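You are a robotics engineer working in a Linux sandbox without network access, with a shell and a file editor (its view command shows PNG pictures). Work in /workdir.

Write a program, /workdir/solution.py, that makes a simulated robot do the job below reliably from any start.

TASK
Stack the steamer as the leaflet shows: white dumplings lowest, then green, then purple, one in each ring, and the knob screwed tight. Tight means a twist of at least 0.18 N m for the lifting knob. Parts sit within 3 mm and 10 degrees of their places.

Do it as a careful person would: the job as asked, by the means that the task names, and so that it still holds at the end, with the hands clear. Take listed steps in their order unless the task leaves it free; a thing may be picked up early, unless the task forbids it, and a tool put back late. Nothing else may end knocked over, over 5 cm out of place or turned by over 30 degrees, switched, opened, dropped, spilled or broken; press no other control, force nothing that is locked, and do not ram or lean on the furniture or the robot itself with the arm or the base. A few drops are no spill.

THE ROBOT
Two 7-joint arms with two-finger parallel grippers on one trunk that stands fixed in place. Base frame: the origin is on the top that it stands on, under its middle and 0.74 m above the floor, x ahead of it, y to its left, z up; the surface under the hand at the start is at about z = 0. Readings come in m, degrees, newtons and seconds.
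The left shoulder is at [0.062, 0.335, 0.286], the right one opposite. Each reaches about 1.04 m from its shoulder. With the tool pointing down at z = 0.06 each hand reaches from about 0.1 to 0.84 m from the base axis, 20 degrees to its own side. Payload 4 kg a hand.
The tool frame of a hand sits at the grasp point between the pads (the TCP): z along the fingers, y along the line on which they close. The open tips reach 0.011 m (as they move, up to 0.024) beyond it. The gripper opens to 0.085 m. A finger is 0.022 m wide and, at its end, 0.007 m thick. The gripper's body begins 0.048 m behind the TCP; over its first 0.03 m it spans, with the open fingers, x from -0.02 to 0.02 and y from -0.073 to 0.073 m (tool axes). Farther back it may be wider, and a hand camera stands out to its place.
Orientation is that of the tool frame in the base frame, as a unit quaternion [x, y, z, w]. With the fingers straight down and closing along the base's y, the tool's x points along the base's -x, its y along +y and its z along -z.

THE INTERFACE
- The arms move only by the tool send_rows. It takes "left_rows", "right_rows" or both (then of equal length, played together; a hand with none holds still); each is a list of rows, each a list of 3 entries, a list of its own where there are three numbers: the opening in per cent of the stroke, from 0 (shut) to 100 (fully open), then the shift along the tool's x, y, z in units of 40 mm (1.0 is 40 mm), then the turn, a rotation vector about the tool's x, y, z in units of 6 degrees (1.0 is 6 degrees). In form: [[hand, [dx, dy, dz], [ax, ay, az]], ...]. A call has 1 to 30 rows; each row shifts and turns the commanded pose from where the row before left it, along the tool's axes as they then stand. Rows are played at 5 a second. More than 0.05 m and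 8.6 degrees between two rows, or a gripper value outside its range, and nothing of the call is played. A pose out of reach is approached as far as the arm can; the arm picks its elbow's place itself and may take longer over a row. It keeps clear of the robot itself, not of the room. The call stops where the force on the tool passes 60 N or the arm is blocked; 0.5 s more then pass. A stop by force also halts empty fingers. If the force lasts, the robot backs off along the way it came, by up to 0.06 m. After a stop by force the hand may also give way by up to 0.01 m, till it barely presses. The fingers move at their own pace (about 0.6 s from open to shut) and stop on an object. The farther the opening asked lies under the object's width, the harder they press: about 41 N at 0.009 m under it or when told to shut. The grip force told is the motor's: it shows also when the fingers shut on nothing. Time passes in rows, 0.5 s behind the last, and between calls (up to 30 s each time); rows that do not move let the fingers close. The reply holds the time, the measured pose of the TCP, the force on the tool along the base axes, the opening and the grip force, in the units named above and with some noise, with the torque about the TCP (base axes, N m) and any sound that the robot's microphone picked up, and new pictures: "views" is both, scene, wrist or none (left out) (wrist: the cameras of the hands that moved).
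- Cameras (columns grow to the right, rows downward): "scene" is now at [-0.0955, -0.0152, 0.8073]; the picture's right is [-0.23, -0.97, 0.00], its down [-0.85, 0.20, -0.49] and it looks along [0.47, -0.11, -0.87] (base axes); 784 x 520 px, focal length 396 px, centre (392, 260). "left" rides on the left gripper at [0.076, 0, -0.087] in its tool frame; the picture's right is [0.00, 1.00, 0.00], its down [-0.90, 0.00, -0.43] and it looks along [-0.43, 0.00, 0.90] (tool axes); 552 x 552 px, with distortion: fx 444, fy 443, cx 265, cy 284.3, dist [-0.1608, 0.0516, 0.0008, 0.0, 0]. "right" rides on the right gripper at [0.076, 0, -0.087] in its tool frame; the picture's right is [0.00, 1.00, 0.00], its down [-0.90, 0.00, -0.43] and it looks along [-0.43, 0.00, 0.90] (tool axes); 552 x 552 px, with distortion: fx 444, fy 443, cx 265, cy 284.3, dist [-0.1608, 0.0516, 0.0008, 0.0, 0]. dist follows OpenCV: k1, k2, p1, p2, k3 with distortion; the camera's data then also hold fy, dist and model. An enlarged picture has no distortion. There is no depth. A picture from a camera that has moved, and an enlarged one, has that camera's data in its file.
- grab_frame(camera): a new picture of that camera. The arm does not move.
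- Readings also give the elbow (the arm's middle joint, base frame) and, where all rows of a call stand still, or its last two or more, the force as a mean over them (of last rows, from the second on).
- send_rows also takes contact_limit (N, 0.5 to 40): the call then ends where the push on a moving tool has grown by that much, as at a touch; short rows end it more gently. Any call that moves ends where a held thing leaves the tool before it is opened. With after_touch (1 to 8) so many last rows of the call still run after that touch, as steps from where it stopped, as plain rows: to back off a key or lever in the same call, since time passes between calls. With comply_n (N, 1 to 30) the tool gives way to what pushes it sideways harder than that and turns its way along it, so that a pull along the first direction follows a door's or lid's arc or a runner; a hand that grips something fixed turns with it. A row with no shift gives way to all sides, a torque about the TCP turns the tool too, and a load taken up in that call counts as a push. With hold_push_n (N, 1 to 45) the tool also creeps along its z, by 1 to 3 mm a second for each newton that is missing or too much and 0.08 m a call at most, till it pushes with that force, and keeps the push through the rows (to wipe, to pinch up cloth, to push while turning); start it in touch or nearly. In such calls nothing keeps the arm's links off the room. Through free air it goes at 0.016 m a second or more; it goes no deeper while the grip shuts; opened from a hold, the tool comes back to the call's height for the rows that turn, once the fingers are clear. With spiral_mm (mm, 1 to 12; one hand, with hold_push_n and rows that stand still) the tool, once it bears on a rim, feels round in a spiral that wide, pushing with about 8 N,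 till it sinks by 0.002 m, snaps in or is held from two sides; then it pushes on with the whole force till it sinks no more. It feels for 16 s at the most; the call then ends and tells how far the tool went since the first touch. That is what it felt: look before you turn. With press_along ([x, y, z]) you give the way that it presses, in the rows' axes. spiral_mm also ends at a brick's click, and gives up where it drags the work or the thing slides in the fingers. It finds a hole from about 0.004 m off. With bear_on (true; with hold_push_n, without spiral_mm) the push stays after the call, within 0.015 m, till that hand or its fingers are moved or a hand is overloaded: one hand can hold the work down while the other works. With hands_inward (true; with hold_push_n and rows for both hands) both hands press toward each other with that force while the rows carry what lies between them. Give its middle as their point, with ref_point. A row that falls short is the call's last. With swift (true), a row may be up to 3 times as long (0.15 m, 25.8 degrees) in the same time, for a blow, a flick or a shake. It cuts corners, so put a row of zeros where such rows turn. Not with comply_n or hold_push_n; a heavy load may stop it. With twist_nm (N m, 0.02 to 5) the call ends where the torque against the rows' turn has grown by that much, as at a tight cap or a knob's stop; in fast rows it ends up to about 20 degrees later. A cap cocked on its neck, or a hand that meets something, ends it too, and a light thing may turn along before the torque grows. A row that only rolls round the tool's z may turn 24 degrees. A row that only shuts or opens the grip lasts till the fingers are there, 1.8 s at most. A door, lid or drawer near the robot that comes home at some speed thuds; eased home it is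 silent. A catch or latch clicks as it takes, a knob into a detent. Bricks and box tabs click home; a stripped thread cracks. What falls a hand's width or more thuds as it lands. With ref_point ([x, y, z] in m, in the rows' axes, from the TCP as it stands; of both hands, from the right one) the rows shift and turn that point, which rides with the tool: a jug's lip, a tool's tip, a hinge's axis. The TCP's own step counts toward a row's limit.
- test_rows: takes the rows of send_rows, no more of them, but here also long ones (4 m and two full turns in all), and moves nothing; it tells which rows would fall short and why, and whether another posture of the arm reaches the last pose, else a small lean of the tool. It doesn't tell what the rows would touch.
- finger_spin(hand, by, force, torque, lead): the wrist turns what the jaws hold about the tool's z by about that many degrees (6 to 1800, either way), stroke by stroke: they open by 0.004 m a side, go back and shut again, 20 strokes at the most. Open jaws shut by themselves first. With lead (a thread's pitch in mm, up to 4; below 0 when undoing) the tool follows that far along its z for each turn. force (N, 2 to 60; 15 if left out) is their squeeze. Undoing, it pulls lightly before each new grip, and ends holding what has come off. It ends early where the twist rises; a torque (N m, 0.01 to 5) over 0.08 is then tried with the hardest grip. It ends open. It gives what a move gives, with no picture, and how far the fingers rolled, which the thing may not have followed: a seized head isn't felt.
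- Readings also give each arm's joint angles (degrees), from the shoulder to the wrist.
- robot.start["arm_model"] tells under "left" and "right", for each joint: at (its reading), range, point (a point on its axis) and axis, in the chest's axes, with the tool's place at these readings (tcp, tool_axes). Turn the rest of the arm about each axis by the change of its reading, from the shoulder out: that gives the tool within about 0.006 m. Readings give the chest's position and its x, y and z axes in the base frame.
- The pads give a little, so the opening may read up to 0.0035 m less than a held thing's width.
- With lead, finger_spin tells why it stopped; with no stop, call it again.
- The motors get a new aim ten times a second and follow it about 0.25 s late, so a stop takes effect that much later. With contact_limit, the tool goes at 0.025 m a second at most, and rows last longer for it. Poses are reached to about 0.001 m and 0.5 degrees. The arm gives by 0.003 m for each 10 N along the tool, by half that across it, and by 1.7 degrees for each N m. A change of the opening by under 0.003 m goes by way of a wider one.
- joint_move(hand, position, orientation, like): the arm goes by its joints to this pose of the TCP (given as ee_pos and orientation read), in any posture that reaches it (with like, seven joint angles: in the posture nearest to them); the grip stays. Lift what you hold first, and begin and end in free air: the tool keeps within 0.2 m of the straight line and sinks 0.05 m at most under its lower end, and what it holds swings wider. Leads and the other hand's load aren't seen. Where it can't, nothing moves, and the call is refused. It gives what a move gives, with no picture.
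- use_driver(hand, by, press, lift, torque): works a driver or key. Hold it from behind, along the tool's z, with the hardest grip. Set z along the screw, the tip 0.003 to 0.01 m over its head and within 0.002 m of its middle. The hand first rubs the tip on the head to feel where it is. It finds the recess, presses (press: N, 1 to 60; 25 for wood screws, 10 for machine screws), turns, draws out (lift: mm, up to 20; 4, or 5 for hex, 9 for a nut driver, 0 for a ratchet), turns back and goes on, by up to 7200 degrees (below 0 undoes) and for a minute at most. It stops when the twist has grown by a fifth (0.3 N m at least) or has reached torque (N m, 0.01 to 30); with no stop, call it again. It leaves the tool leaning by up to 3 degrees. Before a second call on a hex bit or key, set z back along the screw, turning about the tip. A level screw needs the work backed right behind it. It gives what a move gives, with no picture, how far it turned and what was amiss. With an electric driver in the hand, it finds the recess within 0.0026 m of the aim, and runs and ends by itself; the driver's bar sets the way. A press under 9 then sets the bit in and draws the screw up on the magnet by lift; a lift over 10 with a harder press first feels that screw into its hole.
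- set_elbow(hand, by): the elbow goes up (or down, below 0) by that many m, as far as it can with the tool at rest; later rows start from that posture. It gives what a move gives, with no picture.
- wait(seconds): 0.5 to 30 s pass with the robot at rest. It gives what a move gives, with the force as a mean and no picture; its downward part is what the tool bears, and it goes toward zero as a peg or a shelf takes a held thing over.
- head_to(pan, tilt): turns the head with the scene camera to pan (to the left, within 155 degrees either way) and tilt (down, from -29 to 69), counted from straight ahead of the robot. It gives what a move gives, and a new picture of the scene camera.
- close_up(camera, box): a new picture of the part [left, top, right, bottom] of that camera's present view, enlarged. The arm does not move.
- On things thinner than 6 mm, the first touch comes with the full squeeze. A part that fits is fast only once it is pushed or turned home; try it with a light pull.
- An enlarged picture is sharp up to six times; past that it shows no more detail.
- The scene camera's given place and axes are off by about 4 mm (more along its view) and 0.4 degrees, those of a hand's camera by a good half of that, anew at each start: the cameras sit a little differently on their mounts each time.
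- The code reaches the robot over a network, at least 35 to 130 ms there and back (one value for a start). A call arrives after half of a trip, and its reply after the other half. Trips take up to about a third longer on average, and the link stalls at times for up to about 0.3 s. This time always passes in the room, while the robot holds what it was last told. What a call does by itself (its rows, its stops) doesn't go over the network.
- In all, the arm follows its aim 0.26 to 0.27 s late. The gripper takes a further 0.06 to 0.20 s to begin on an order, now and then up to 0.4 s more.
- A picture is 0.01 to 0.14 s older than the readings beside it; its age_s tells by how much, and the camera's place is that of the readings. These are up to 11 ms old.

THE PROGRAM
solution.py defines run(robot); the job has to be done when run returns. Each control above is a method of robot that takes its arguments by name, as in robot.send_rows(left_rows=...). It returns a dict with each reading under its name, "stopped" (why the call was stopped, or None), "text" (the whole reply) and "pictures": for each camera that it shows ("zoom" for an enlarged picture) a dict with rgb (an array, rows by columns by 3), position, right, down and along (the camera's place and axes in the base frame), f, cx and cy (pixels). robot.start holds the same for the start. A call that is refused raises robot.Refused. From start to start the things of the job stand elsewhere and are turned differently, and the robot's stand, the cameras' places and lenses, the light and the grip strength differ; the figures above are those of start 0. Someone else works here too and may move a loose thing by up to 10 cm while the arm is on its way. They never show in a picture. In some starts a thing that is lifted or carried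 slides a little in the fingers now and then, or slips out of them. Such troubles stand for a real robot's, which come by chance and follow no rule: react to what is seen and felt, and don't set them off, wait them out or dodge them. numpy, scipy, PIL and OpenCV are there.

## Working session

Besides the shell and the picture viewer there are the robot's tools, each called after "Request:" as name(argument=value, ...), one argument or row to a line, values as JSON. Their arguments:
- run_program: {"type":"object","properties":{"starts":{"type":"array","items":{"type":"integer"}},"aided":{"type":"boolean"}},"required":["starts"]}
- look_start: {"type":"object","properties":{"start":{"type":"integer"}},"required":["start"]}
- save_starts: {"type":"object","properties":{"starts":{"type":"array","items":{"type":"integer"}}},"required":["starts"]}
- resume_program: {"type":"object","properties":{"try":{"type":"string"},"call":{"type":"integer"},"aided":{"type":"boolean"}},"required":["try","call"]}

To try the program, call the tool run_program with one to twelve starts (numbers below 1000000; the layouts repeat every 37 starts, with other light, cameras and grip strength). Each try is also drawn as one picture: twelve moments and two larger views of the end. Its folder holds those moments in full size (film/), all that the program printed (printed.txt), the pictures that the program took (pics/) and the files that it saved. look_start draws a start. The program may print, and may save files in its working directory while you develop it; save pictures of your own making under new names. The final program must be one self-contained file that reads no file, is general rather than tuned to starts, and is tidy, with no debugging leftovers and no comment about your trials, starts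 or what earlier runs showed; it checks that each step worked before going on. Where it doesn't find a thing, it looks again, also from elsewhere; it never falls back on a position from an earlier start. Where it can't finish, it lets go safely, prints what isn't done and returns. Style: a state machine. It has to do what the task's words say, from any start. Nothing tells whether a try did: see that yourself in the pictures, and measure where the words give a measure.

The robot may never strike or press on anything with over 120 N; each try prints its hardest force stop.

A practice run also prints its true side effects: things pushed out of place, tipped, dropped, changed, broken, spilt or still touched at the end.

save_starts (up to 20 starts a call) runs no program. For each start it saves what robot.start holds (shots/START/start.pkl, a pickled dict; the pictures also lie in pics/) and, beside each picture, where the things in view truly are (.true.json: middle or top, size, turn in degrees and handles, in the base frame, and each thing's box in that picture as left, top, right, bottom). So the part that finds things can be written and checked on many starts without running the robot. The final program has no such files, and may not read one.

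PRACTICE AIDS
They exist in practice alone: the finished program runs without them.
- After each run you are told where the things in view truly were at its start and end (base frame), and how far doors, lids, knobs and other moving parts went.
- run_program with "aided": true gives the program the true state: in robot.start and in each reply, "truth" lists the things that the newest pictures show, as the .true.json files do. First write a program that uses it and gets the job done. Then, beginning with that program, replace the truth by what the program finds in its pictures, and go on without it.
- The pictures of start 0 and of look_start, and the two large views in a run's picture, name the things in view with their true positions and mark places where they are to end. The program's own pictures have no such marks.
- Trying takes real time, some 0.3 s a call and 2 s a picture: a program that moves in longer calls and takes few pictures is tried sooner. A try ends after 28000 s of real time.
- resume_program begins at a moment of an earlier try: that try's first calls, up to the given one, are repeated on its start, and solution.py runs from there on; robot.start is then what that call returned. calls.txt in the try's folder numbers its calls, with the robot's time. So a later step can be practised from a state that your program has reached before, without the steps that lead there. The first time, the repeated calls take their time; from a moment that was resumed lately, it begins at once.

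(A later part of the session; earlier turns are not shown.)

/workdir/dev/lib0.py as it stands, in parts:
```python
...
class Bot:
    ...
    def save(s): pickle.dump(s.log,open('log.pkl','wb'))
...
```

View /workdir/runs/038_start34/film.png

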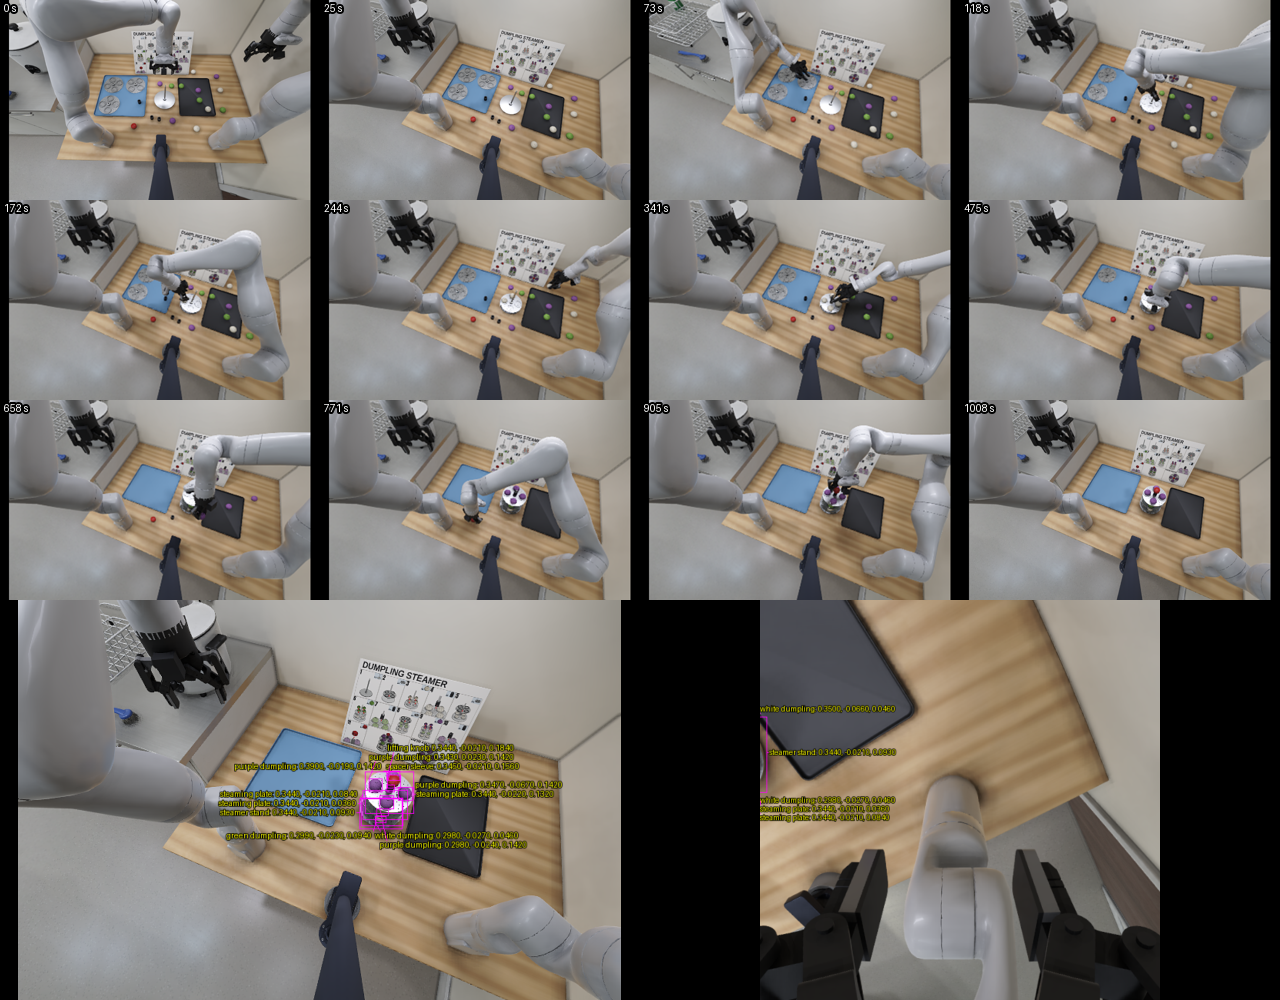

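```bash
cd /workdir; cmp solution.py tmp/solution_v38.py && echo same; ls runs | tail -12; ls runs/038_start34; ls runs/038_start34/film; ls runs/038_start34/pics | head -20; ls runs/038_start34/pics | wc -l; cat runs/038_start34/printed.txt; head -30 runs/038_start34/calls.txt
```

```text
same
037_start76
037_start94
038_start27
038_start28
038_start29
038_start30
038_start31
038_start32
038_start33
038_start34
038_start35
038_start36
calls.txt
film
film.png
pics
printed.txt
solution.py
00_0s.png
01_25s.png
02_73s.png
03_118s.png
04_172s.png
05_244s.png
06_341s.png
07_475s.png
08_658s.png
09_771s.png
10_905s.png
11_1008s.png
000_left.json
000_left.png
000_right.json
000_right.png
000_scene.json
000_scene.png
001_scene.json
001_scene.png
002_scene.json
002_scene.png
011_left.json
011_left.png
012_right.json
012_right.png
013_scene.json
013_scene.png
014_zoom.json
014_zoom.png
015_scene.json
015_scene.png
200
The steamer is stacked and its knob is tight.
1 1.4 s head_to
2 3.0 s head_to
3 3.5 s test_rows
4 9.3 s send_rows
5 11.8 s joint_move
6 11.9 s test_rows
7 17.3 s send_rows
8 21.3 s joint_move
9 21.6 s grab_frame
10 21.8 s grab_frame
11 23.4 s head_to
12 23.6 s close_up
13 25.3 s head_to
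14 25.4 s close_up
15 25.8 s close_up
16 26.0 s close_up
17 26.2 s close_up
18 26.6 s close_up
19 29.5 s joint_move
20 29.7 s test_rows
21 33.5 s send_rows
22 33.7 s grab_frame
23 34.0 s test_rows
24 37.3 s send_rows
25 37.5 s grab_frame
26 37.9 s test_rows
27 43.8 s send_rows
28 44.0 s grab_frame
29 44.7 s test_rows
30 47.2 s send_rows
```

```bash
cd /workdir; for s in 27 28 29 30 31 32 33 34 35 36; do echo "== $s"; ls runs/038_start$s | tr '\n' ' '; echo; awk '{for(i=1;i<=NF;i++) if ($i ~ /^[a-z_]+$/) {c[$i]++; break}} END{for(k in c) printf "%s=%d ", k, c[k]; print ""}' runs/038_start$s/calls.txt; done; grep -n "def \|^class " solution.py | sed -n 1,220p
```

```text
== 27
calls.txt film film.png pics printed.txt solution.py 
s=647 
== 28
calls.txt film film.png pics printed.txt solution.py 
s=616 
== 29
calls.txt film film.png pics printed.txt solution.py 
s=626 
== 30
calls.txt film film.png pics printed.txt solution.py 
s=646 
== 31
calls.txt film film.png pics printed.txt solution.py 
s=593 
== 32
calls.txt film film.png pics printed.txt solution.py 
s=641 
== 33
calls.txt film film.png pics printed.txt solution.py 
s=654 
== 34
calls.txt film film.png pics printed.txt solution.py 
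s=594 
== 35
calls.txt film film.png pics printed.txt solution.py 
s=632 
== 36
calls.txt film film.png pics printed.txt solution.py 
s=605 
30:class Kind:
45:    def radius(self):
49:    def height(self):
53:    def waist(self):
58:    def both_ends_alike(self):
61:    def resting(self, lean, yaw):
67:    def waist_height(self, lean):
71:    def ways_to_rest(self, yaws):
77:def dumpling(colour):
117:def heading(azimuth):
123:def bearing(vector):
127:def wrap(angle, period=360.0):
131:def apart(a, b):
136:def about_z(angle):
140:def plate_dots():
155:class Thing:
166:    def may_lie(self):
172:def band(value, low, high, soft):
177:def lookup(image, pixels):
185:class View:
193:    def __init__(self, picture, mount=np.zeros(6), tint=np.zeros(3), robot=(), blinds=()):
207:    def project(self, points):
220:    def on_plane(self, pixels, point, normal=UP):
227:    def scale_at(self, point):
231:    def sample(self, image, points):
235:    def smooth(self):
239:    def tone(self):
246:    def clear(self):
267:    def likeness(self, colour):
273:    def relief(self, colour):
280:def likeness(tone, colour):
304:def relief(tone, colour):
318:def level_grid(centre, half_size, step):
325:def wood_tint(view, points):
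336:def peaks(score, spacing, least):
347:def disc_score(like, valid, inner, outer):
364:def outline(view, kind, base, axis=UP, count=72):
381:def edge_fit(view, colour, rim, normals, shifts, reach):
392:def fit_outline(view, kind, base, axis=UP, span=0.008, ways=np.eye(3)[:2]):
411:def face_and_ground(view, kind, base, axis):
419:def colour_shares(view, kind, base, axis=UP):
426:class Sighting:
437:    def confirms(self):
444:def fit_small(view, thing):
462:def knob_hole(view, base, axis):
474:def how_it_rests(views, thing):
488:def likely_places(view, room, kind, centre, half_size):
504:def find_small(view, bench, kind, centre, half_size):
528:def find_dots(view, centre, half_size):
549:def holes_shown(view, ring, yaw):
556:def plate_axes(yaw, lean):
562:class PlateFit:
570:    def lean(self):
574:def match_dots(view, pixels, at, axes, within):
582:def vote_plate(view, pixels, near, span, lean):
601:def find_plate(view, near, span, free=False, leans=((0.0, 0.0),), least=22):
614:    def pose(some):
618:    def misses(some):
631:def find_plate_again(view, before, span, least=22):
642:def find_plate_uncalibrated(view, near, span, **options):
648:def find_plate_propped(view, spot):
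658:def calibrate_mount(sightings, height):
663:    def misses(mount):
680:def align_mount(sightings):
685:    def misses(mount, trusted):
698:def fit_rod(view, near):
722:class Box:
727:    def local(self, points):
730:    def face(self):
736:    def distance(self, points):
741:def box_between(low, high):
747:class Room:
756:    def floor(self, point):
761:    def on_table(self, points):
765:    def furniture(self):
777:    def rims(self):
787:def fit_tray(views, tray):
811:class TableMap:
816:    def __init__(self, views):
829:    def edges(self):
839:    def leaflet(self, back, left, right):
860:    def tray(self, colour, table):
874:    def room(self):
882:    def discs(self, room):
898:def tool_axes(poses):
906:def pose_of(position, axes):
911:def pose_with(point_in_tool, point, azimuth, tilt):
920:def shifted(poses, shift):
926:def at_height(poses, height):
932:def tip_reach(opening):
937:def hand_spheres(opening):
956:def placed_spheres(spheres, position, axes):
961:def chain(start, end, radii):
975:class Arm:
980:    def __init__(self, start, name):
994:    def forward(self, joints):
1006:    def follow(self, joints, poses):
1025:    def margins(self, joints):
1034:    def link_spheres(self, points):
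1040:    def spheres(self, joints, opening):
1045:    def rest_posture(self, outward):
1050:    def ready_posture(self):
1054:    def pose_at(self, joints):
1066:class Obstacles:
1071:    def gap(self, spheres):
1090:def shortfall(gap, least, wanted):
1096:class Leg:
1110:class Route:
1117:def straight(start, end, steps):
1122:def swung(start, end, steps, pivot):
1131:def route_length(start, poses):
1138:class Planner:
1141:    def __init__(self, arm, room, parts, robot):
1148:    def hand_cost(self, leg, rows):
1162:    def arm_gap(self, points):
1167:    def arm_cost(self, poses, points, least):
1174:    def routes(self, joints, start, goals, heights, opening, then=lambda goals: [],
1223:    def lifts(self, joints, start):
1231:    def swing(self, joints, goal):
1233:        def clearness(way):
1246:class Hold:
1255:    def poses(self, place, azimuth):
1259:    def place(self, pose):
1262:    def load(self):
1270:    def righted(self, lean, swing):
1277:def level_in_tool(tilt):
1282:def usual_hold(kind, tilt, lean=0.0, turn=0.0):
1295:def ways_to_grip(thing, aside):
1319:def hover_over(grips):
1324:def descent(kind, hovers):
1332:def withdrawal(poses):
1338:def looking_at(point, azimuth, tilt, distance):
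1343:def sight_line(distance):
1354:class Slipped(Exception):
1358:class Hindered(Exception):
1362:class Hand:
1365:    def __init__(self, body, name):
1375:    def reading(self, what):
1379:    def frame(self):
1383:    def pose(self):
1387:    def joints(self):
1390:    def spheres(self):
1395:    def aim_at(self, position, axes):
1398:    def correct_aim(self):
1408:    def sampled(self, legs, speed):
1425:    def paced(self, poses):
1432:    def rows_through(self, poses):
1442:    def send(self, rows, **options):
1447:    def move(self, *legs, speed=0.2, touch=None):
1465:    def settle(self, pose, within=0.0006):
1472:    def feel_down(self, pose, force, beyond=0.003):
1483:    def in_reach(self, *legs):
1490:    def grip(self, opening):
1496:    def still_rows(self, count, turn=0.0):
1499:    def roll(self, angle, step, **options):
1509:    def feel_round(self, force, width):
1515:    def room_to_roll(self):
1519:    def swing_to(self, joints):
1531:class Body:
1534:    def __init__(self, robot):
1541:    def call(self, control, **arguments):
1547:    def other(self, hand):
1550:    def spheres(self):
1553:    def view(self, camera, picture, blinds=(), robot=None):
1557:    def look(self, hand, blinds=()):
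1563:    def turn_head(self, pan, tilt, blinds=()):
1566:    def enlarge(self, camera, view, points):
1587:def circle_round(centre, radius):
1591:def seat_height(kind, tier):
1597:class Bench:
1600:    def __init__(self, room):
1607:    def may_be_toppled(self, kind):
1610:    def of_kind(self, kind):
1614:    def crowding(self, next_kind):
1619:    def still_loose(self, kind):
1622:    def steps_left(self):
1627:    def tiers(self):
1631:    def top_plate(self):
1634:    def rings(self):
1638:    def top_dumplings(self):
1642:    def free_rings(self):
1646:    def on_stand(self, point):
1649:    def spot_under(self, point):
1656:    def let_lie(self, kind, point, yaw):
1661:    def strike_off(self, *things):
1664:    def forget(self, kind):
1667:    def top_plate_seen(self, fit):
1676:    def dumplings_shown(self, view):
1695:    def read_top_tier(self, view):
1716:    def blinds(self, stack=True):
1731:    def obstacles(self, without=None, rod=True):
1751:    def take_in(self, view, centre, half_size, sure=True):
1784:    def free_spots(self, kind):
1811:class State(Enum):
1834:class CannotFinish(Exception):
1839:class Pick:
1852:class Job:
1855:    def __init__(self, robot):
1872:    def run(self):
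1882:    def attempt(self, what, most):
1891:    def step(self):
1895:    def hand(self):
1900:    def planner(self, hand, without=None, other_at_rest=True):
1906:    def park(self, hand):
1920:    def swing(self, hand, goal):
1924:    def park_both(self):
1928:    def starts(self, hand):
1933:    def go_and_look(self, hands, goals, sight=np.zeros((0, 4)), extra=0.0):
1956:    def views_round(self, point, blinds):
1969:    def set_out(self, hand, from_rest, opening):
1976:    def ready_hands(self, place):
1983:    def look_round(self):
2001:    def scene_views(self, sway=0):
2010:    def find_stand(self):
2035:    def calibrate(self):
2072:    def look_down_on_rod(self):
2081:    def measure_rod(self):
2106:    def take_stock(self):
2121:    def search(self):
2136:        def still_unseen(camera, view, centre, half_size):
```

```bash
cd /workdir; sed -n 1805,1892p solution.py; sed -n 2160,2612p solution.py
```

```text
RUN_DOWN_NM = 0.11          # the twist that ends the knob's free run
SNUG_NM = 0.22
TIGHT_NM = (0.31, 0.40)     # with a weak and with a strong grip; well over the 0.18 N m asked
SETTLING = 0.0009           # a dumpling ends this far beyond its aim, seen from the hand


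class State(Enum):
    LOOK_ROUND = auto()
    FIND_STAND = auto()
    CALIBRATE = auto()
    MEASURE_ROD = auto()
    TAKE_STOCK = auto()
    SEARCH = auto()
    EXAMINE = auto()
    CHOOSE = auto()
    APPROACH = auto()
    GRASP = auto()
    CARRY = auto()
    SET_IN_RING = auto()
    THREAD_ON = auto()
    SET_KNOB = auto()
    SCREW_TIGHT = auto()
    PUT_ASIDE = auto()
    INSPECT = auto()
    RECOVER = auto()
    GIVE_UP = auto()
    FINISH = auto()


class CannotFinish(Exception):
    """The job cannot go on; the argument says why."""


@dataclass
class Pick:
    """A plan to fetch one part: `aside` if it first has to be moved to a better place, and there
    righted by a `swing` of the hand if it has fallen over."""

    cost: float
    hand: Hand
    thing: Thing
    route: Route
    from_rest: bool
    aside: bool
    swing: float


class Job:
    """The state machine.  Each state is the method of its name and returns the next state."""

    def __init__(self, robot):
        self.body = Body(robot)
        self.state = State.LOOK_ROUND
        # A move that fails, or a picture from which nothing can be reckoned.
        self.setbacks = (Slipped, Hindered, robot.Refused, ValueError, IndexError, cv2.error)
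        self.bench = None
        self.survey = []        # the scene views taken with both arms at rest
        self.landmarks = {}     # for each disc: the scene picture and the pixel that show its middle
        self.measured = set()   # the discs that a calibrated hand has seen
        self.tries = {}
        self.refused = []       # grips that did not work out
        self.pick = None
        self.hold = None
        self.goal = None        # the pose that stands the held part in its place
        self.hint = None        # where a missing part was last
        self.tight = False

    def run(self):
        while self.state is not None:
            try:
                self.state = getattr(self, self.state.name.lower())()
            except self.setbacks:
                self.state = State.RECOVER
            except CannotFinish as trouble:
                print(f"Stopped: {trouble}.")
                self.state = State.GIVE_UP

    def attempt(self, what, most):
        """Count a try at something within the present step, and give up after `most` of them."""
        key = what, len(self.bench.stacked) if self.bench else 0
        self.tries[key] = self.tries.get(key, 0) + 1
        if self.tries[key] > most:
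            raise CannotFinish(f"could not {what}")
        return self.tries[key]

    @property
    def step(self):
        return self.bench.steps_left()[0]
    def spot_plates(self, view):
        bench = self.bench
        for middle in TableMap([view]).discs(bench.room):
            if all(apart(middle, thing.at) > 0.1 for thing in (bench.stand, *bench.of_kind(PLATE))):
                bench.loose.append(Thing(PLATE, bench.spot_under(middle)))

    def examine(self):
        """See from several sides whether a part that may have fallen stands upright, or else how it lies."""
        bench = self.bench
        self.attempt("see how a dropped part lies", 14)
        thing = min((thing for thing in bench.of_kind(self.step[0]) if thing.doubtful),
                    key=lambda thing: apart(thing.at, bench.stand.at))
        on_stand, views, fit = bench.on_stand(thing.at), [], 0.0
        for view in self.views_round(thing.at + 0.012 * UP, bench.blinds(stack=not on_stand)):
            if views or on_stand or thing in bench.take_in(view, thing.at, 0.16):
                views.append(view)
            elif thing not in bench.loose:
                break
        if views:
            thing.at, thing.lean, thing.yaw, fit = how_it_rests(views, thing)
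        if fit > (0.6 if thing.kind is SLEEVE else SEEN):
            thing.doubtful = False
        else:
            bench.strike_off(thing)
        return State.INSPECT if on_stand else State.CHOOSE

    # -- fetching a part

    def choose(self):
        """Settle which part comes next, and which hand fetches it in what way."""
        bench = self.bench
        if not bench.steps_left():
            return State.FINISH if self.tight else State.SCREW_TIGHT
        if bench.top_plate and not all(hand.calibrated for hand in self.body.hands):
            return State.CALIBRATE
        kind = self.step[0]
        if self.best_pick(bench.crowding(kind), aside_only=True):
            self.attempt("make room round the stand", 8)
            return State.APPROACH
        things = sorted(bench.of_kind(kind), key=lambda thing: apart(thing.at, bench.stand.at))
        if not things:
            return State.SEARCH
        if all(thing.doubtful for thing in things) or (things[0].doubtful and bench.on_stand(things[0].at)):
            return State.EXAMINE
        self.attempt(f"put on the next {kind.name}", 16)
        if self.best_pick([thing for thing in things if not thing.doubtful]):
            return State.APPROACH
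        self.attempt(f"find a clear way to a {kind.name}", 2)
        bench.forget(kind)
        return State.SEARCH

    def best_pick(self, things, aside_only=False):
        """Settle on a way to fetch one of these parts.  Returns whether there is any."""
        picks = []
        for aside, thing in product((False, True), things):
            if aside or not (aside_only or thing.lean):
                for hand in self.ready_hands(thing.at):
                    for start in self.starts(hand):
                        if all(pick.cost > GOOD_COST + ASIDE_COST * aside for pick in picks):
                            picks += self.plan_pick(hand, thing, start, aside)
        self.pick = min(picks, key=lambda pick: pick.cost, default=None)
        return bool(picks)

    def plan_pick(self, hand, thing, start, aside):
        """The best way (as a list of one, or of none) to grip a part so that it can also be delivered."""
        kind = thing.kind
        ways = ways_to_grip(thing, aside)
        grips = np.array([usual_hold(kind, tilt, thing.lean).poses(thing.at, azimuth) for azimuth, tilt in ways[:, :2]])
        extra = ways[:, 3] + self.refusals(grips) + 3 * thing.misses
        from_rest, joints, pose = start
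        planner = self.planner(hand, without=thing)
        best = []
        for route in planner.routes(joints, pose, hover_over(grips), (0.0, TRAVEL_HEIGHT), kind.gap,
                                    lambda hovers: descent(kind, hovers), extra=extra, keep=8):
            if best and best[0].cost < route.cost + 2:
                break
            grip, swing = route.legs[-1][-1], ways[route.choice, 2]
            hold = usual_hold(kind, grip[4], thing.lean, grip[3] - thing.yaw).righted(thing.lean, swing)
            carry = self.plan_carry(planner, route.joints, grip, hold, aside)
            cost = (route.cost + REST_COST * (from_rest and not hand.parked) + ASIDE_COST * aside
                    + (carry.cost if carry else np.inf))
            if cost < (best[0].cost if best else np.inf):
                best = [Pick(cost, hand, thing, route, from_rest, aside, swing)]
        return best

    def plan_carry(self, planner, joints, pose, hold, aside):
        """The best route for a held part to just over its place, or None."""
        bench, kind = self.bench, hold.kind
        lift = pose[2] - hold.place(pose)[2]
        extra, stop_short = 0.0, 0.03
        if aside:
            spots = bench.free_spots(kind)
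            if not len(spots):
                return None
            ends = np.vstack([hold.poses(spot, AZIMUTHS[::2]) for spot in spots])
            extra = np.repeat(0.4 * np.arange(len(spots)), len(AZIMUTHS[::2]))
            heights = (0.06, OVER_ROD)
        elif kind in DUMPLINGS:
            sways = np.array([-36, -18, 0, 18, 36])
            rings = bench.free_rings()
            ends = np.vstack([hold.poses(ring, bearing(ring - bench.stand.at) + sways) for ring in rings])
            extra = np.tile(0.01 * np.abs(sways), len(rings))
            heights = (rings[0, 2] + 0.055, OVER_ROD)
        else:
            quarters = np.arange(0, 360, 90)
            azimuths = {PLATE: bench.stand.yaw + hold.turn + quarters, KNOB: AZIMUTHS,
                        SLEEVE: bench.stand.yaw + np.add.outer(quarters, (30, 45, 60)).ravel()}[kind]
            seat = KNOB_LOOSE if kind is KNOB else seat_height(*self.step)
            ends = hold.poses(bench.stand.at + seat * UP, azimuths)
            heights, stop_short = (OVER_ROD,), OVER_ROD - seat

        def then(goals):
            places = shifted(goals, -stop_short * UP)
            parts = bench.obstacles(rod=aside or kind in DUMPLINGS)
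            return [Leg(straight(goals, places, 5), kind.width, True, parts=parts),
                    Leg(straight(places, withdrawal(places), 3), kind.gap, True, parts=parts)]

        routes = planner.routes(joints, pose, shifted(ends, stop_short * UP), lift + np.array(heights),
                                kind.width, then, hold.load(), extra + self.refusals(ends))
        return routes[0] if routes else None

    def refusals(self, poses):
        """The added cost of poses like those that did not work out."""
        return sum((10.0 * ((apart(poses, pose) < 0.03) & (np.abs(wrap(poses[:, 3] - pose[3])) < 20)
                            & (np.abs(poses[:, 4] - pose[4]) < 5)) for pose in self.refused), 0.0)

    def sight(self, thing):
        """Look at a part with the picking hand, and say whether it is there and what is round it."""
        bench = self.bench
        on_stand = bench.on_stand(thing.at)
        view = self.body.look(self.hand, bench.blinds(stack=not on_stand))
        if on_stand:
            offset, axis = thing.kind.resting(thing.lean, thing.yaw)
            return fit_outline(view, thing.kind, thing.at + offset, axis, span=0.005)[1] > 0.25
        shown = bench.take_in(view, thing.at, 0.16)
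        if thing.kind is not PLATE:
            return thing in shown
        fit = find_plate_again(view, thing.at, 0.03)
        if fit and bench.room.floor(fit.at) != thing.at[2]:
            fit = find_plate(view, bench.spot_under(fit.at), 0.01)
        if PLATE in bench.dropped:
            fit = find_plate_propped(view, bench.spot_under(thing.at)) or fit
        if fit:
            thing.at, thing.yaw = fit.at, thing.yaw + wrap(fit.yaw - thing.yaw, 90)
        return fit is not None

    def still_there(self, thing):
        """Whether a part is seen about where it was thought to be.  One that is not seen is struck off."""
        at, yaw = thing.at, thing.yaw
        if self.sight(thing):
            return apart(thing.at, at) < 0.006 and abs(thing.yaw - yaw) < 6 and not thing.doubtful
        self.hint = at
        self.refused.append(self.pick.route.legs[-1][-1])
        self.bench.strike_off(thing)
        return False

    def approach(self):
        """Bring the open hand over the part."""
        pick, hand = self.pick, self.hand
        self.set_out(hand, pick.from_rest, pick.thing.kind.gap)
        if not hand.in_reach(*pick.route.legs):
            self.refused.append(pick.route.legs[-1][-1])
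            return State.CHOOSE
        hand.move(*pick.route.legs[:3])
        return State.GRASP if self.still_there(pick.thing) else State.CHOOSE

    def grasp(self):
        """Look once more from close by, go down round the part and shut the fingers on it."""
        hand, thing = self.hand, self.pick.thing
        kind, (azimuth, tilt) = thing.kind, self.pick.route.legs[-1][-1, 3:]
        usual = usual_hold(kind, tilt, thing.lean)
        hand.move(shifted(usual.poses(thing.at, azimuth), 0.03 * UP), speed=0.12)
        if not self.still_there(thing):
            return State.CHOOSE
        grip = usual.poses(thing.at, azimuth)
        above = shifted(grip, 0.03 * UP)
        parts = self.bench.obstacles(without=thing)
        way = straight(above, grip, 3)
        if parts.gap(placed_spheres(hand_spheres(kind.gap), way[:, :3], tool_axes(way))[None])[0] < -0.001:
            return State.CHOOSE
        hand.settle(above)
        met = hand.move(grip, speed=0.025, touch=5) and hand.pose[2] - grip[2] > 0.002
        if met or abs(hand.grip(kind.squeeze) - kind.width) > 0.0035:
            hand.grip(kind.gap)
            hand.move(above, speed=0.08)
            self.refused += [grip] if met else []
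            thing.misses += 1
            thing.doubtful = self.bench.may_be_toppled(kind)
            return State.CHOOSE
        position, axes = hand.frame
        hold = Hold(kind, (thing.at - position) @ axes * [1, 0, 1], hand.pose[4], hand.pose[3] - thing.yaw)
        self.hold, self.goal = hold.righted(thing.lean, self.pick.swing), grip
        self.bench.strike_off(thing)
        return State.CARRY

    def check_hold(self):
        if self.hand.reading("opening") < self.hold.kind.width - 0.0035:
            raise Slipped

    def carry(self):
        """Lift the part and take it to just over its place, or to a free spot if there is no way there."""
        hand, pick = self.hand, self.pick
        self.attempt("carry a part to its place", 15)
        route = self.plan_carry(self.planner(hand), hand.joints, hand.pose, self.hold, pick.aside)
        if route is None:
            if np.linalg.norm((hand.pose - pick.route.legs[-1][-1])[:3]) < 0.015:
                self.refused.append(hand.pose)
                self.goal = hand.pose
                return State.PUT_ASIDE
            if pick.aside:
                raise CannotFinish(f"found no clear way with the {self.hold.kind.name}")
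            pick.aside = True
            return State.CARRY
        self.goal = route.legs[3][-1]
        if not hand.in_reach(*route.legs):
            self.refused.append(self.goal)
            return State.CARRY
        hand.move(route.legs[0], speed=0.12)
        self.check_hold()
        hand.move(*route.legs[1:3])
        self.check_hold()
        if pick.aside:
            return State.PUT_ASIDE
        return {PLATE: State.THREAD_ON, SLEEVE: State.THREAD_ON, KNOB: State.SET_KNOB}.get(
            self.hold.kind, State.SET_IN_RING)

    # -- putting a part in its place

    def let_go(self):
        hand, kind = self.hand, self.hold.kind
        self.hold = None
        hand.grip(kind.gap)
        hand.move(withdrawal(hand.pose), speed=0.12)

    def put_aside(self):
        """Stand the part on the table, to be gripped anew."""
        hand, hold = self.hand, self.hold
        hand.feel_down(self.goal, 3, beyond=0.006)
        self.bench.let_lie(hold.kind, hold.place(hand.pose), hand.pose[3] - hold.turn)
        self.refused.append(self.goal)
        self.let_go()
        return State.INSPECT

    def set_in_ring(self):
        """Find the ring once more and stand the dumpling in it."""
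        hand, hold, bench = self.hand, self.hold, self.bench
        view, before = self.body.look(hand), bench.top_plate.at
        fit = find_plate_again(view, before, 0.015, least=14)
        if fit:
            bench.top_plate_seen(fit)
        if apart(bench.top_plate.at, before) > 0.006:
            return State.CARRY
        ring = min(bench.free_rings(), key=lambda ring: apart(ring, hold.place(self.goal)))
        goal = hold.poses(ring + SETTLING * heading(self.goal[3]), self.goal[3])
        hand.settle(shifted(goal, 0.02 * UP))
        over = hand.feel_down(goal, 2.5, beyond=0.002)
        if over is not None and over > 0.009:
            self.pick.aside = True
            return State.CARRY
        self.let_go()
        return State.INSPECT

    def see_held_plate(self):
        """Correct the hold by the held plate's steam holes."""
        hand, hold = self.hand, self.hold
        view, pose = self.body.look(hand), hand.pose
        leans = [tuple(np.radians(lean) * heading(pose[3] + 90)[:2]) for lean in (0, -6, 6, -12, 12)]
        fit = find_plate(view, hold.place(pose), 0.012, free=True, leans=leans, least=16)
        if fit:
            position, axes = hand.frame
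            ahead = np.degrees(np.arcsin(fit.axes[:, 2] @ heading(pose[3])))
            self.hold = Hold(PLATE, (fit.at - position) @ axes, pose[4] + ahead,
                             hold.turn + wrap(pose[3] - fit.yaw - hold.turn, 90))
        return fit is not None

    def thread_on(self):
        """Lower a plate or a sleeve down the rod, feeling round where it meets the rod's end or a ledge."""
        hand, stand = self.hand, self.bench.stand
        azimuth, seat = self.goal[3], seat_height(*self.step)
        if self.hold.kind is PLATE:
            self.see_held_plate()
            azimuth += wrap(stand.yaw + self.hold.turn - azimuth, 90)
        hold, axis = self.hold, stand.at
        hand.settle(hold.poses(axis + (ROD_TOP + 0.012) * UP, azimuth))
        for number, twist in enumerate((0, 0, 0, 0, 4, -4, 8, -8, 0)):
            goal = hold.poses(axis + seat * UP, azimuth + twist)
            if number:
                hand.move(at_height(goal, hand.pose[2] + 0.001), speed=0.03)
            over = hand.feel_down(goal, 6, beyond=0.008)
            if over is None:
                break
            if over < (0.012 if number else 0.003):
                self.let_go()
                return State.INSPECT
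            if seat + over > ROD_SHOULDER - 0.008:
                hand.feel_round(5, 0.003)
                if hold.place(hand.pose)[2] > ROD_TOP - 0.006:
                    break
            axis = hold.place(hand.pose) * [1, 1, 0]
        return self.try_again()

    def try_again(self):
        """Lift the part off the rod and set it down, so that both can be measured anew."""
        hand = self.hand
        hand.move(shifted(hand.pose, (OVER_ROD - self.hold.place(hand.pose)[2]) * UP), speed=0.05)
        self.pick.aside = True
        return State.CARRY

    def set_knob(self):
        """Lower the knob over the rod's end, feeling round for it if need be."""
        hand = self.hand
        goal = self.hold.poses(self.bench.stand.at + KNOB_LOOSE * UP, self.goal[3])
        hand.settle(shifted(goal, 0.018 * UP), within=0.0004)
        over = hand.feel_down(goal, 3, beyond=0.004)
        if over is not None and over > 0.002:
            hand.feel_round(5, 0.004)
        if over is None or abs(hand.pose[2] - goal[2]) > 0.0035:
            return self.try_again()
        self.let_go()
        return State.INSPECT

    def screw_tight(self):
        """Run the knob down its thread stroke by stroke, tighten it, and see that it sits on the sleeve."""
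        stand, seat = self.bench.stand, seat_height(KNOB, 3)
        self.attempt("screw the knob tight", 4)
        grips = usual_hold(KNOB, 0).poses(stand.at + seat * UP, AZIMUTHS)
        hand = self.go_and_look(self.ready_hands(stand.at), shifted(grips, 0.04 * UP))
        if hand is None:
            raise CannotFinish("could not get a hand over the knob")
        if self.knob_height(hand) is None:
            return State.INSPECT
        hand.opening, stops, misses = KNOB.gap, 0, 0
        for _ in range(28):
            if self.turn_knob(hand, grips[0, :3], stops, misses):
                stops += 1
            else:
                stops, misses = 0, misses + (stops > 1)
            if stops == 5 or misses == 4:
                break
        hand.settle(np.array([*grips[0, :3], hand.pose[3], 0.0]))
        height = self.knob_height(hand)
        self.tight = stops == 5 and height is not None and height < (seat + KNOB_LOOSE) / 2
        hand.move(withdrawal(hand.pose), speed=0.12)
        return State.INSPECT

    @staticmethod
    def turn_knob(hand, place, stops, misses):
        """One stroke from a fresh grip.  Returns whether the rising twist stopped it.

        Each stop in a row raises the twist that is asked for.  Each miss of the full twist, as
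        when the pads slide, lowers that a little.  The push keeps the free stand from turning.
        """
        ahead, back = hand.room_to_roll()
        hand.roll(-np.clip(330 - ahead, 0, max(back - 30, 0)), 24)
        hand.settle(np.array([*place, hand.pose[3], 0.0]))
        try:
            if abs(hand.grip(KNOB.squeeze) - KNOB.width) > 0.0035:
                raise Hindered("the fingers missed the knob")
            squeeze = float(hand.reading("finger_force"))
            push = np.interp(squeeze, (20, 40), (6, 12))
            if not stops:
                stroke = np.clip(hand.room_to_roll()[0] - 90, 30, 240)
                return hand.roll(stroke, 12, hold_push_n=push, twist_nm=RUN_DOWN_NM)
            full = np.interp(squeeze, (20, 40), TIGHT_NM) * 0.92 ** misses
            return hand.roll(40, 2, hold_push_n=push, twist_nm=SNUG_NM if stops == 1 else full)
        finally:
            hand.grip(KNOB.gap)
            hand.aim_at(*hand.frame)

    def knob_height(self, hand):
        """The height at which a hand over the rod sees the knob's base, or None if it is not there."""
        middle = self.bench.stand.at + (seat_height(KNOB, 3) + KNOB_LOOSE) / 2 * UP
        base, fit, _ = fit_outline(self.body.look(hand), KNOB, middle, ways=np.array([hand.frame[1][:, 1], UP]))
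        return base[2] if fit > SEEN and apart(base, middle) < 0.003 and abs(base[2] - middle[2]) < 0.007 else None

    # -- checking

    def inspect(self):
        """Look down on the stack and list what is truly on its top tier, and what stands close by."""
        bench = self.bench
        self.attempt("make out the stack", 12)
        view, hand = self.look_down_on_rod()
        if bench.steps_left() and self.step[0] is PLATE:
            seat = bench.stand.at + seat_height(*self.step) * UP
            for span in (0.015, MOVED):
                fit = find_plate(view, seat, span, free=True, least=50)
                if fit and abs(fit.at[2] - seat[2]) < 0.003 and fit.lean < 4:
                    bench.stacked.append(Thing(PLATE, seat, bench.stand.yaw if span == MOVED else fit.yaw))
                    break
        if bench.top_plate is None:
            return State.MEASURE_ROD
        before = bench.top_plate.at
        fit = find_plate_again(view, before, 0.015, least=12)
        if fit is None:
            return State.INSPECT
        bench.top_plate_seen(fit)
        if apart(fit.at, view.position) > 0.02:
            return State.INSPECT
        bench.read_top_tier(view)
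        bench.take_in(self.body.view(hand.name, view.picture, bench.blinds()), bench.stand.at, 0.12)
        return State.CHOOSE

    def recover(self):
        """After a slip or a stop: go on with what is still held, or else start afresh from the stack."""
        again = self.attempt("go on after a slip or a stop", 8)
        if self.bench is None or self.bench.stand not in self.measured:
            return State.FIND_STAND if self.bench else State.LOOK_ROUND
        if self.hold is not None:
            if abs(self.hand.reading("opening") - self.hold.kind.width) < 0.0035:
                self.refused.append(self.goal)
                return State.CARRY
            kind, self.hint = self.hold.kind, self.hold.place(self.hand.pose)
            self.bench.dropped.add(kind)
            self.bench.let_lie(kind, self.hint, self.hand.pose[3] - self.hold.turn)
            self.let_go()
        elif self.pick is not None:
            self.refused.append(self.pick.route.legs[-1][-1])
        if again > 1:
            self.park_both()
        return State.INSPECT

    def give_up(self):
        """Set down what is held, and end."""
        if self.hold is not None:
            hand, hold, self.hold = self.hand, self.hold, None
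            with suppress(*self.setbacks):
                on_rod = apart(hold.place(hand.pose), self.bench.stand.at) < 0.006
                route = not on_rod and self.plan_carry(self.planner(hand), hand.joints, hand.pose, hold, aside=True)
                if route:
                    hand.move(*route.legs[:3])
                hand.feel_down(shifted(hand.pose, -hold.place(hand.pose)[2] * UP), 3)
            with suppress(*self.setbacks):
                hand.grip(hold.kind.gap)
                hand.move(withdrawal(hand.pose), speed=0.12)
        return State.FINISH

    def finish(self):
        """Take the hands away and say how far the job got."""
        left = self.bench.steps_left() if self.bench else STEPS
        for hand in self.body.hands if self.bench else ():
            with suppress(*self.setbacks):
                self.park(hand)
        if left:
            print("Not done: " + ", ".join(kind.name for kind, _ in left) + ".")
        elif not self.tight:
            print("Not done: tightening the knob.")
        else:
            print("The steamer is stacked and its knob is tight.")


def run(robot):
    Job(robot).run()
```

```bash
cd /workdir; python - <<'E'
from PIL import Image, ImageDraw
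import glob
ims=[]
for s in range(27,37):
    f=sorted(glob.glob(f'runs/038_start{s}/film/11_*.png'))[0]
    im=Image.open(f).convert('RGB'); print(s,im.size, Image.open(f'runs/038_start{s}/film.png').size)
    ImageDraw.Draw(im).text((5,25),f'start {s}',fill=(255,255,0))
    ims.append(im)
w,h=ims[0].size
sc=min(1,520/w)
w2,h2=int(w*sc),int(h*sc)
M=Image.new('RGB',(w2*4,h2*3))
for i,im in enumerate(ims): M.paste(im.resize((w2,h2)),((i%4)*w2,(i//4)*h2))
M.save('tmp/final_ends.png'); print(M.size)
E
```

```text
27 (640, 400) (1280, 1000)
28 (640, 400) (1280, 1000)
29 (640, 400) (1280, 1000)
30 (640, 400) (1280, 1000)
31 (640, 400) (1280, 1000)
32 (640, 400) (1280, 1000)
33 (640, 400) (1280, 1000)
34 (640, 400) (1280, 1000)
35 (640, 400) (1280, 1000)
36 (640, 400) (1280, 1000)
(2080, 975)
```

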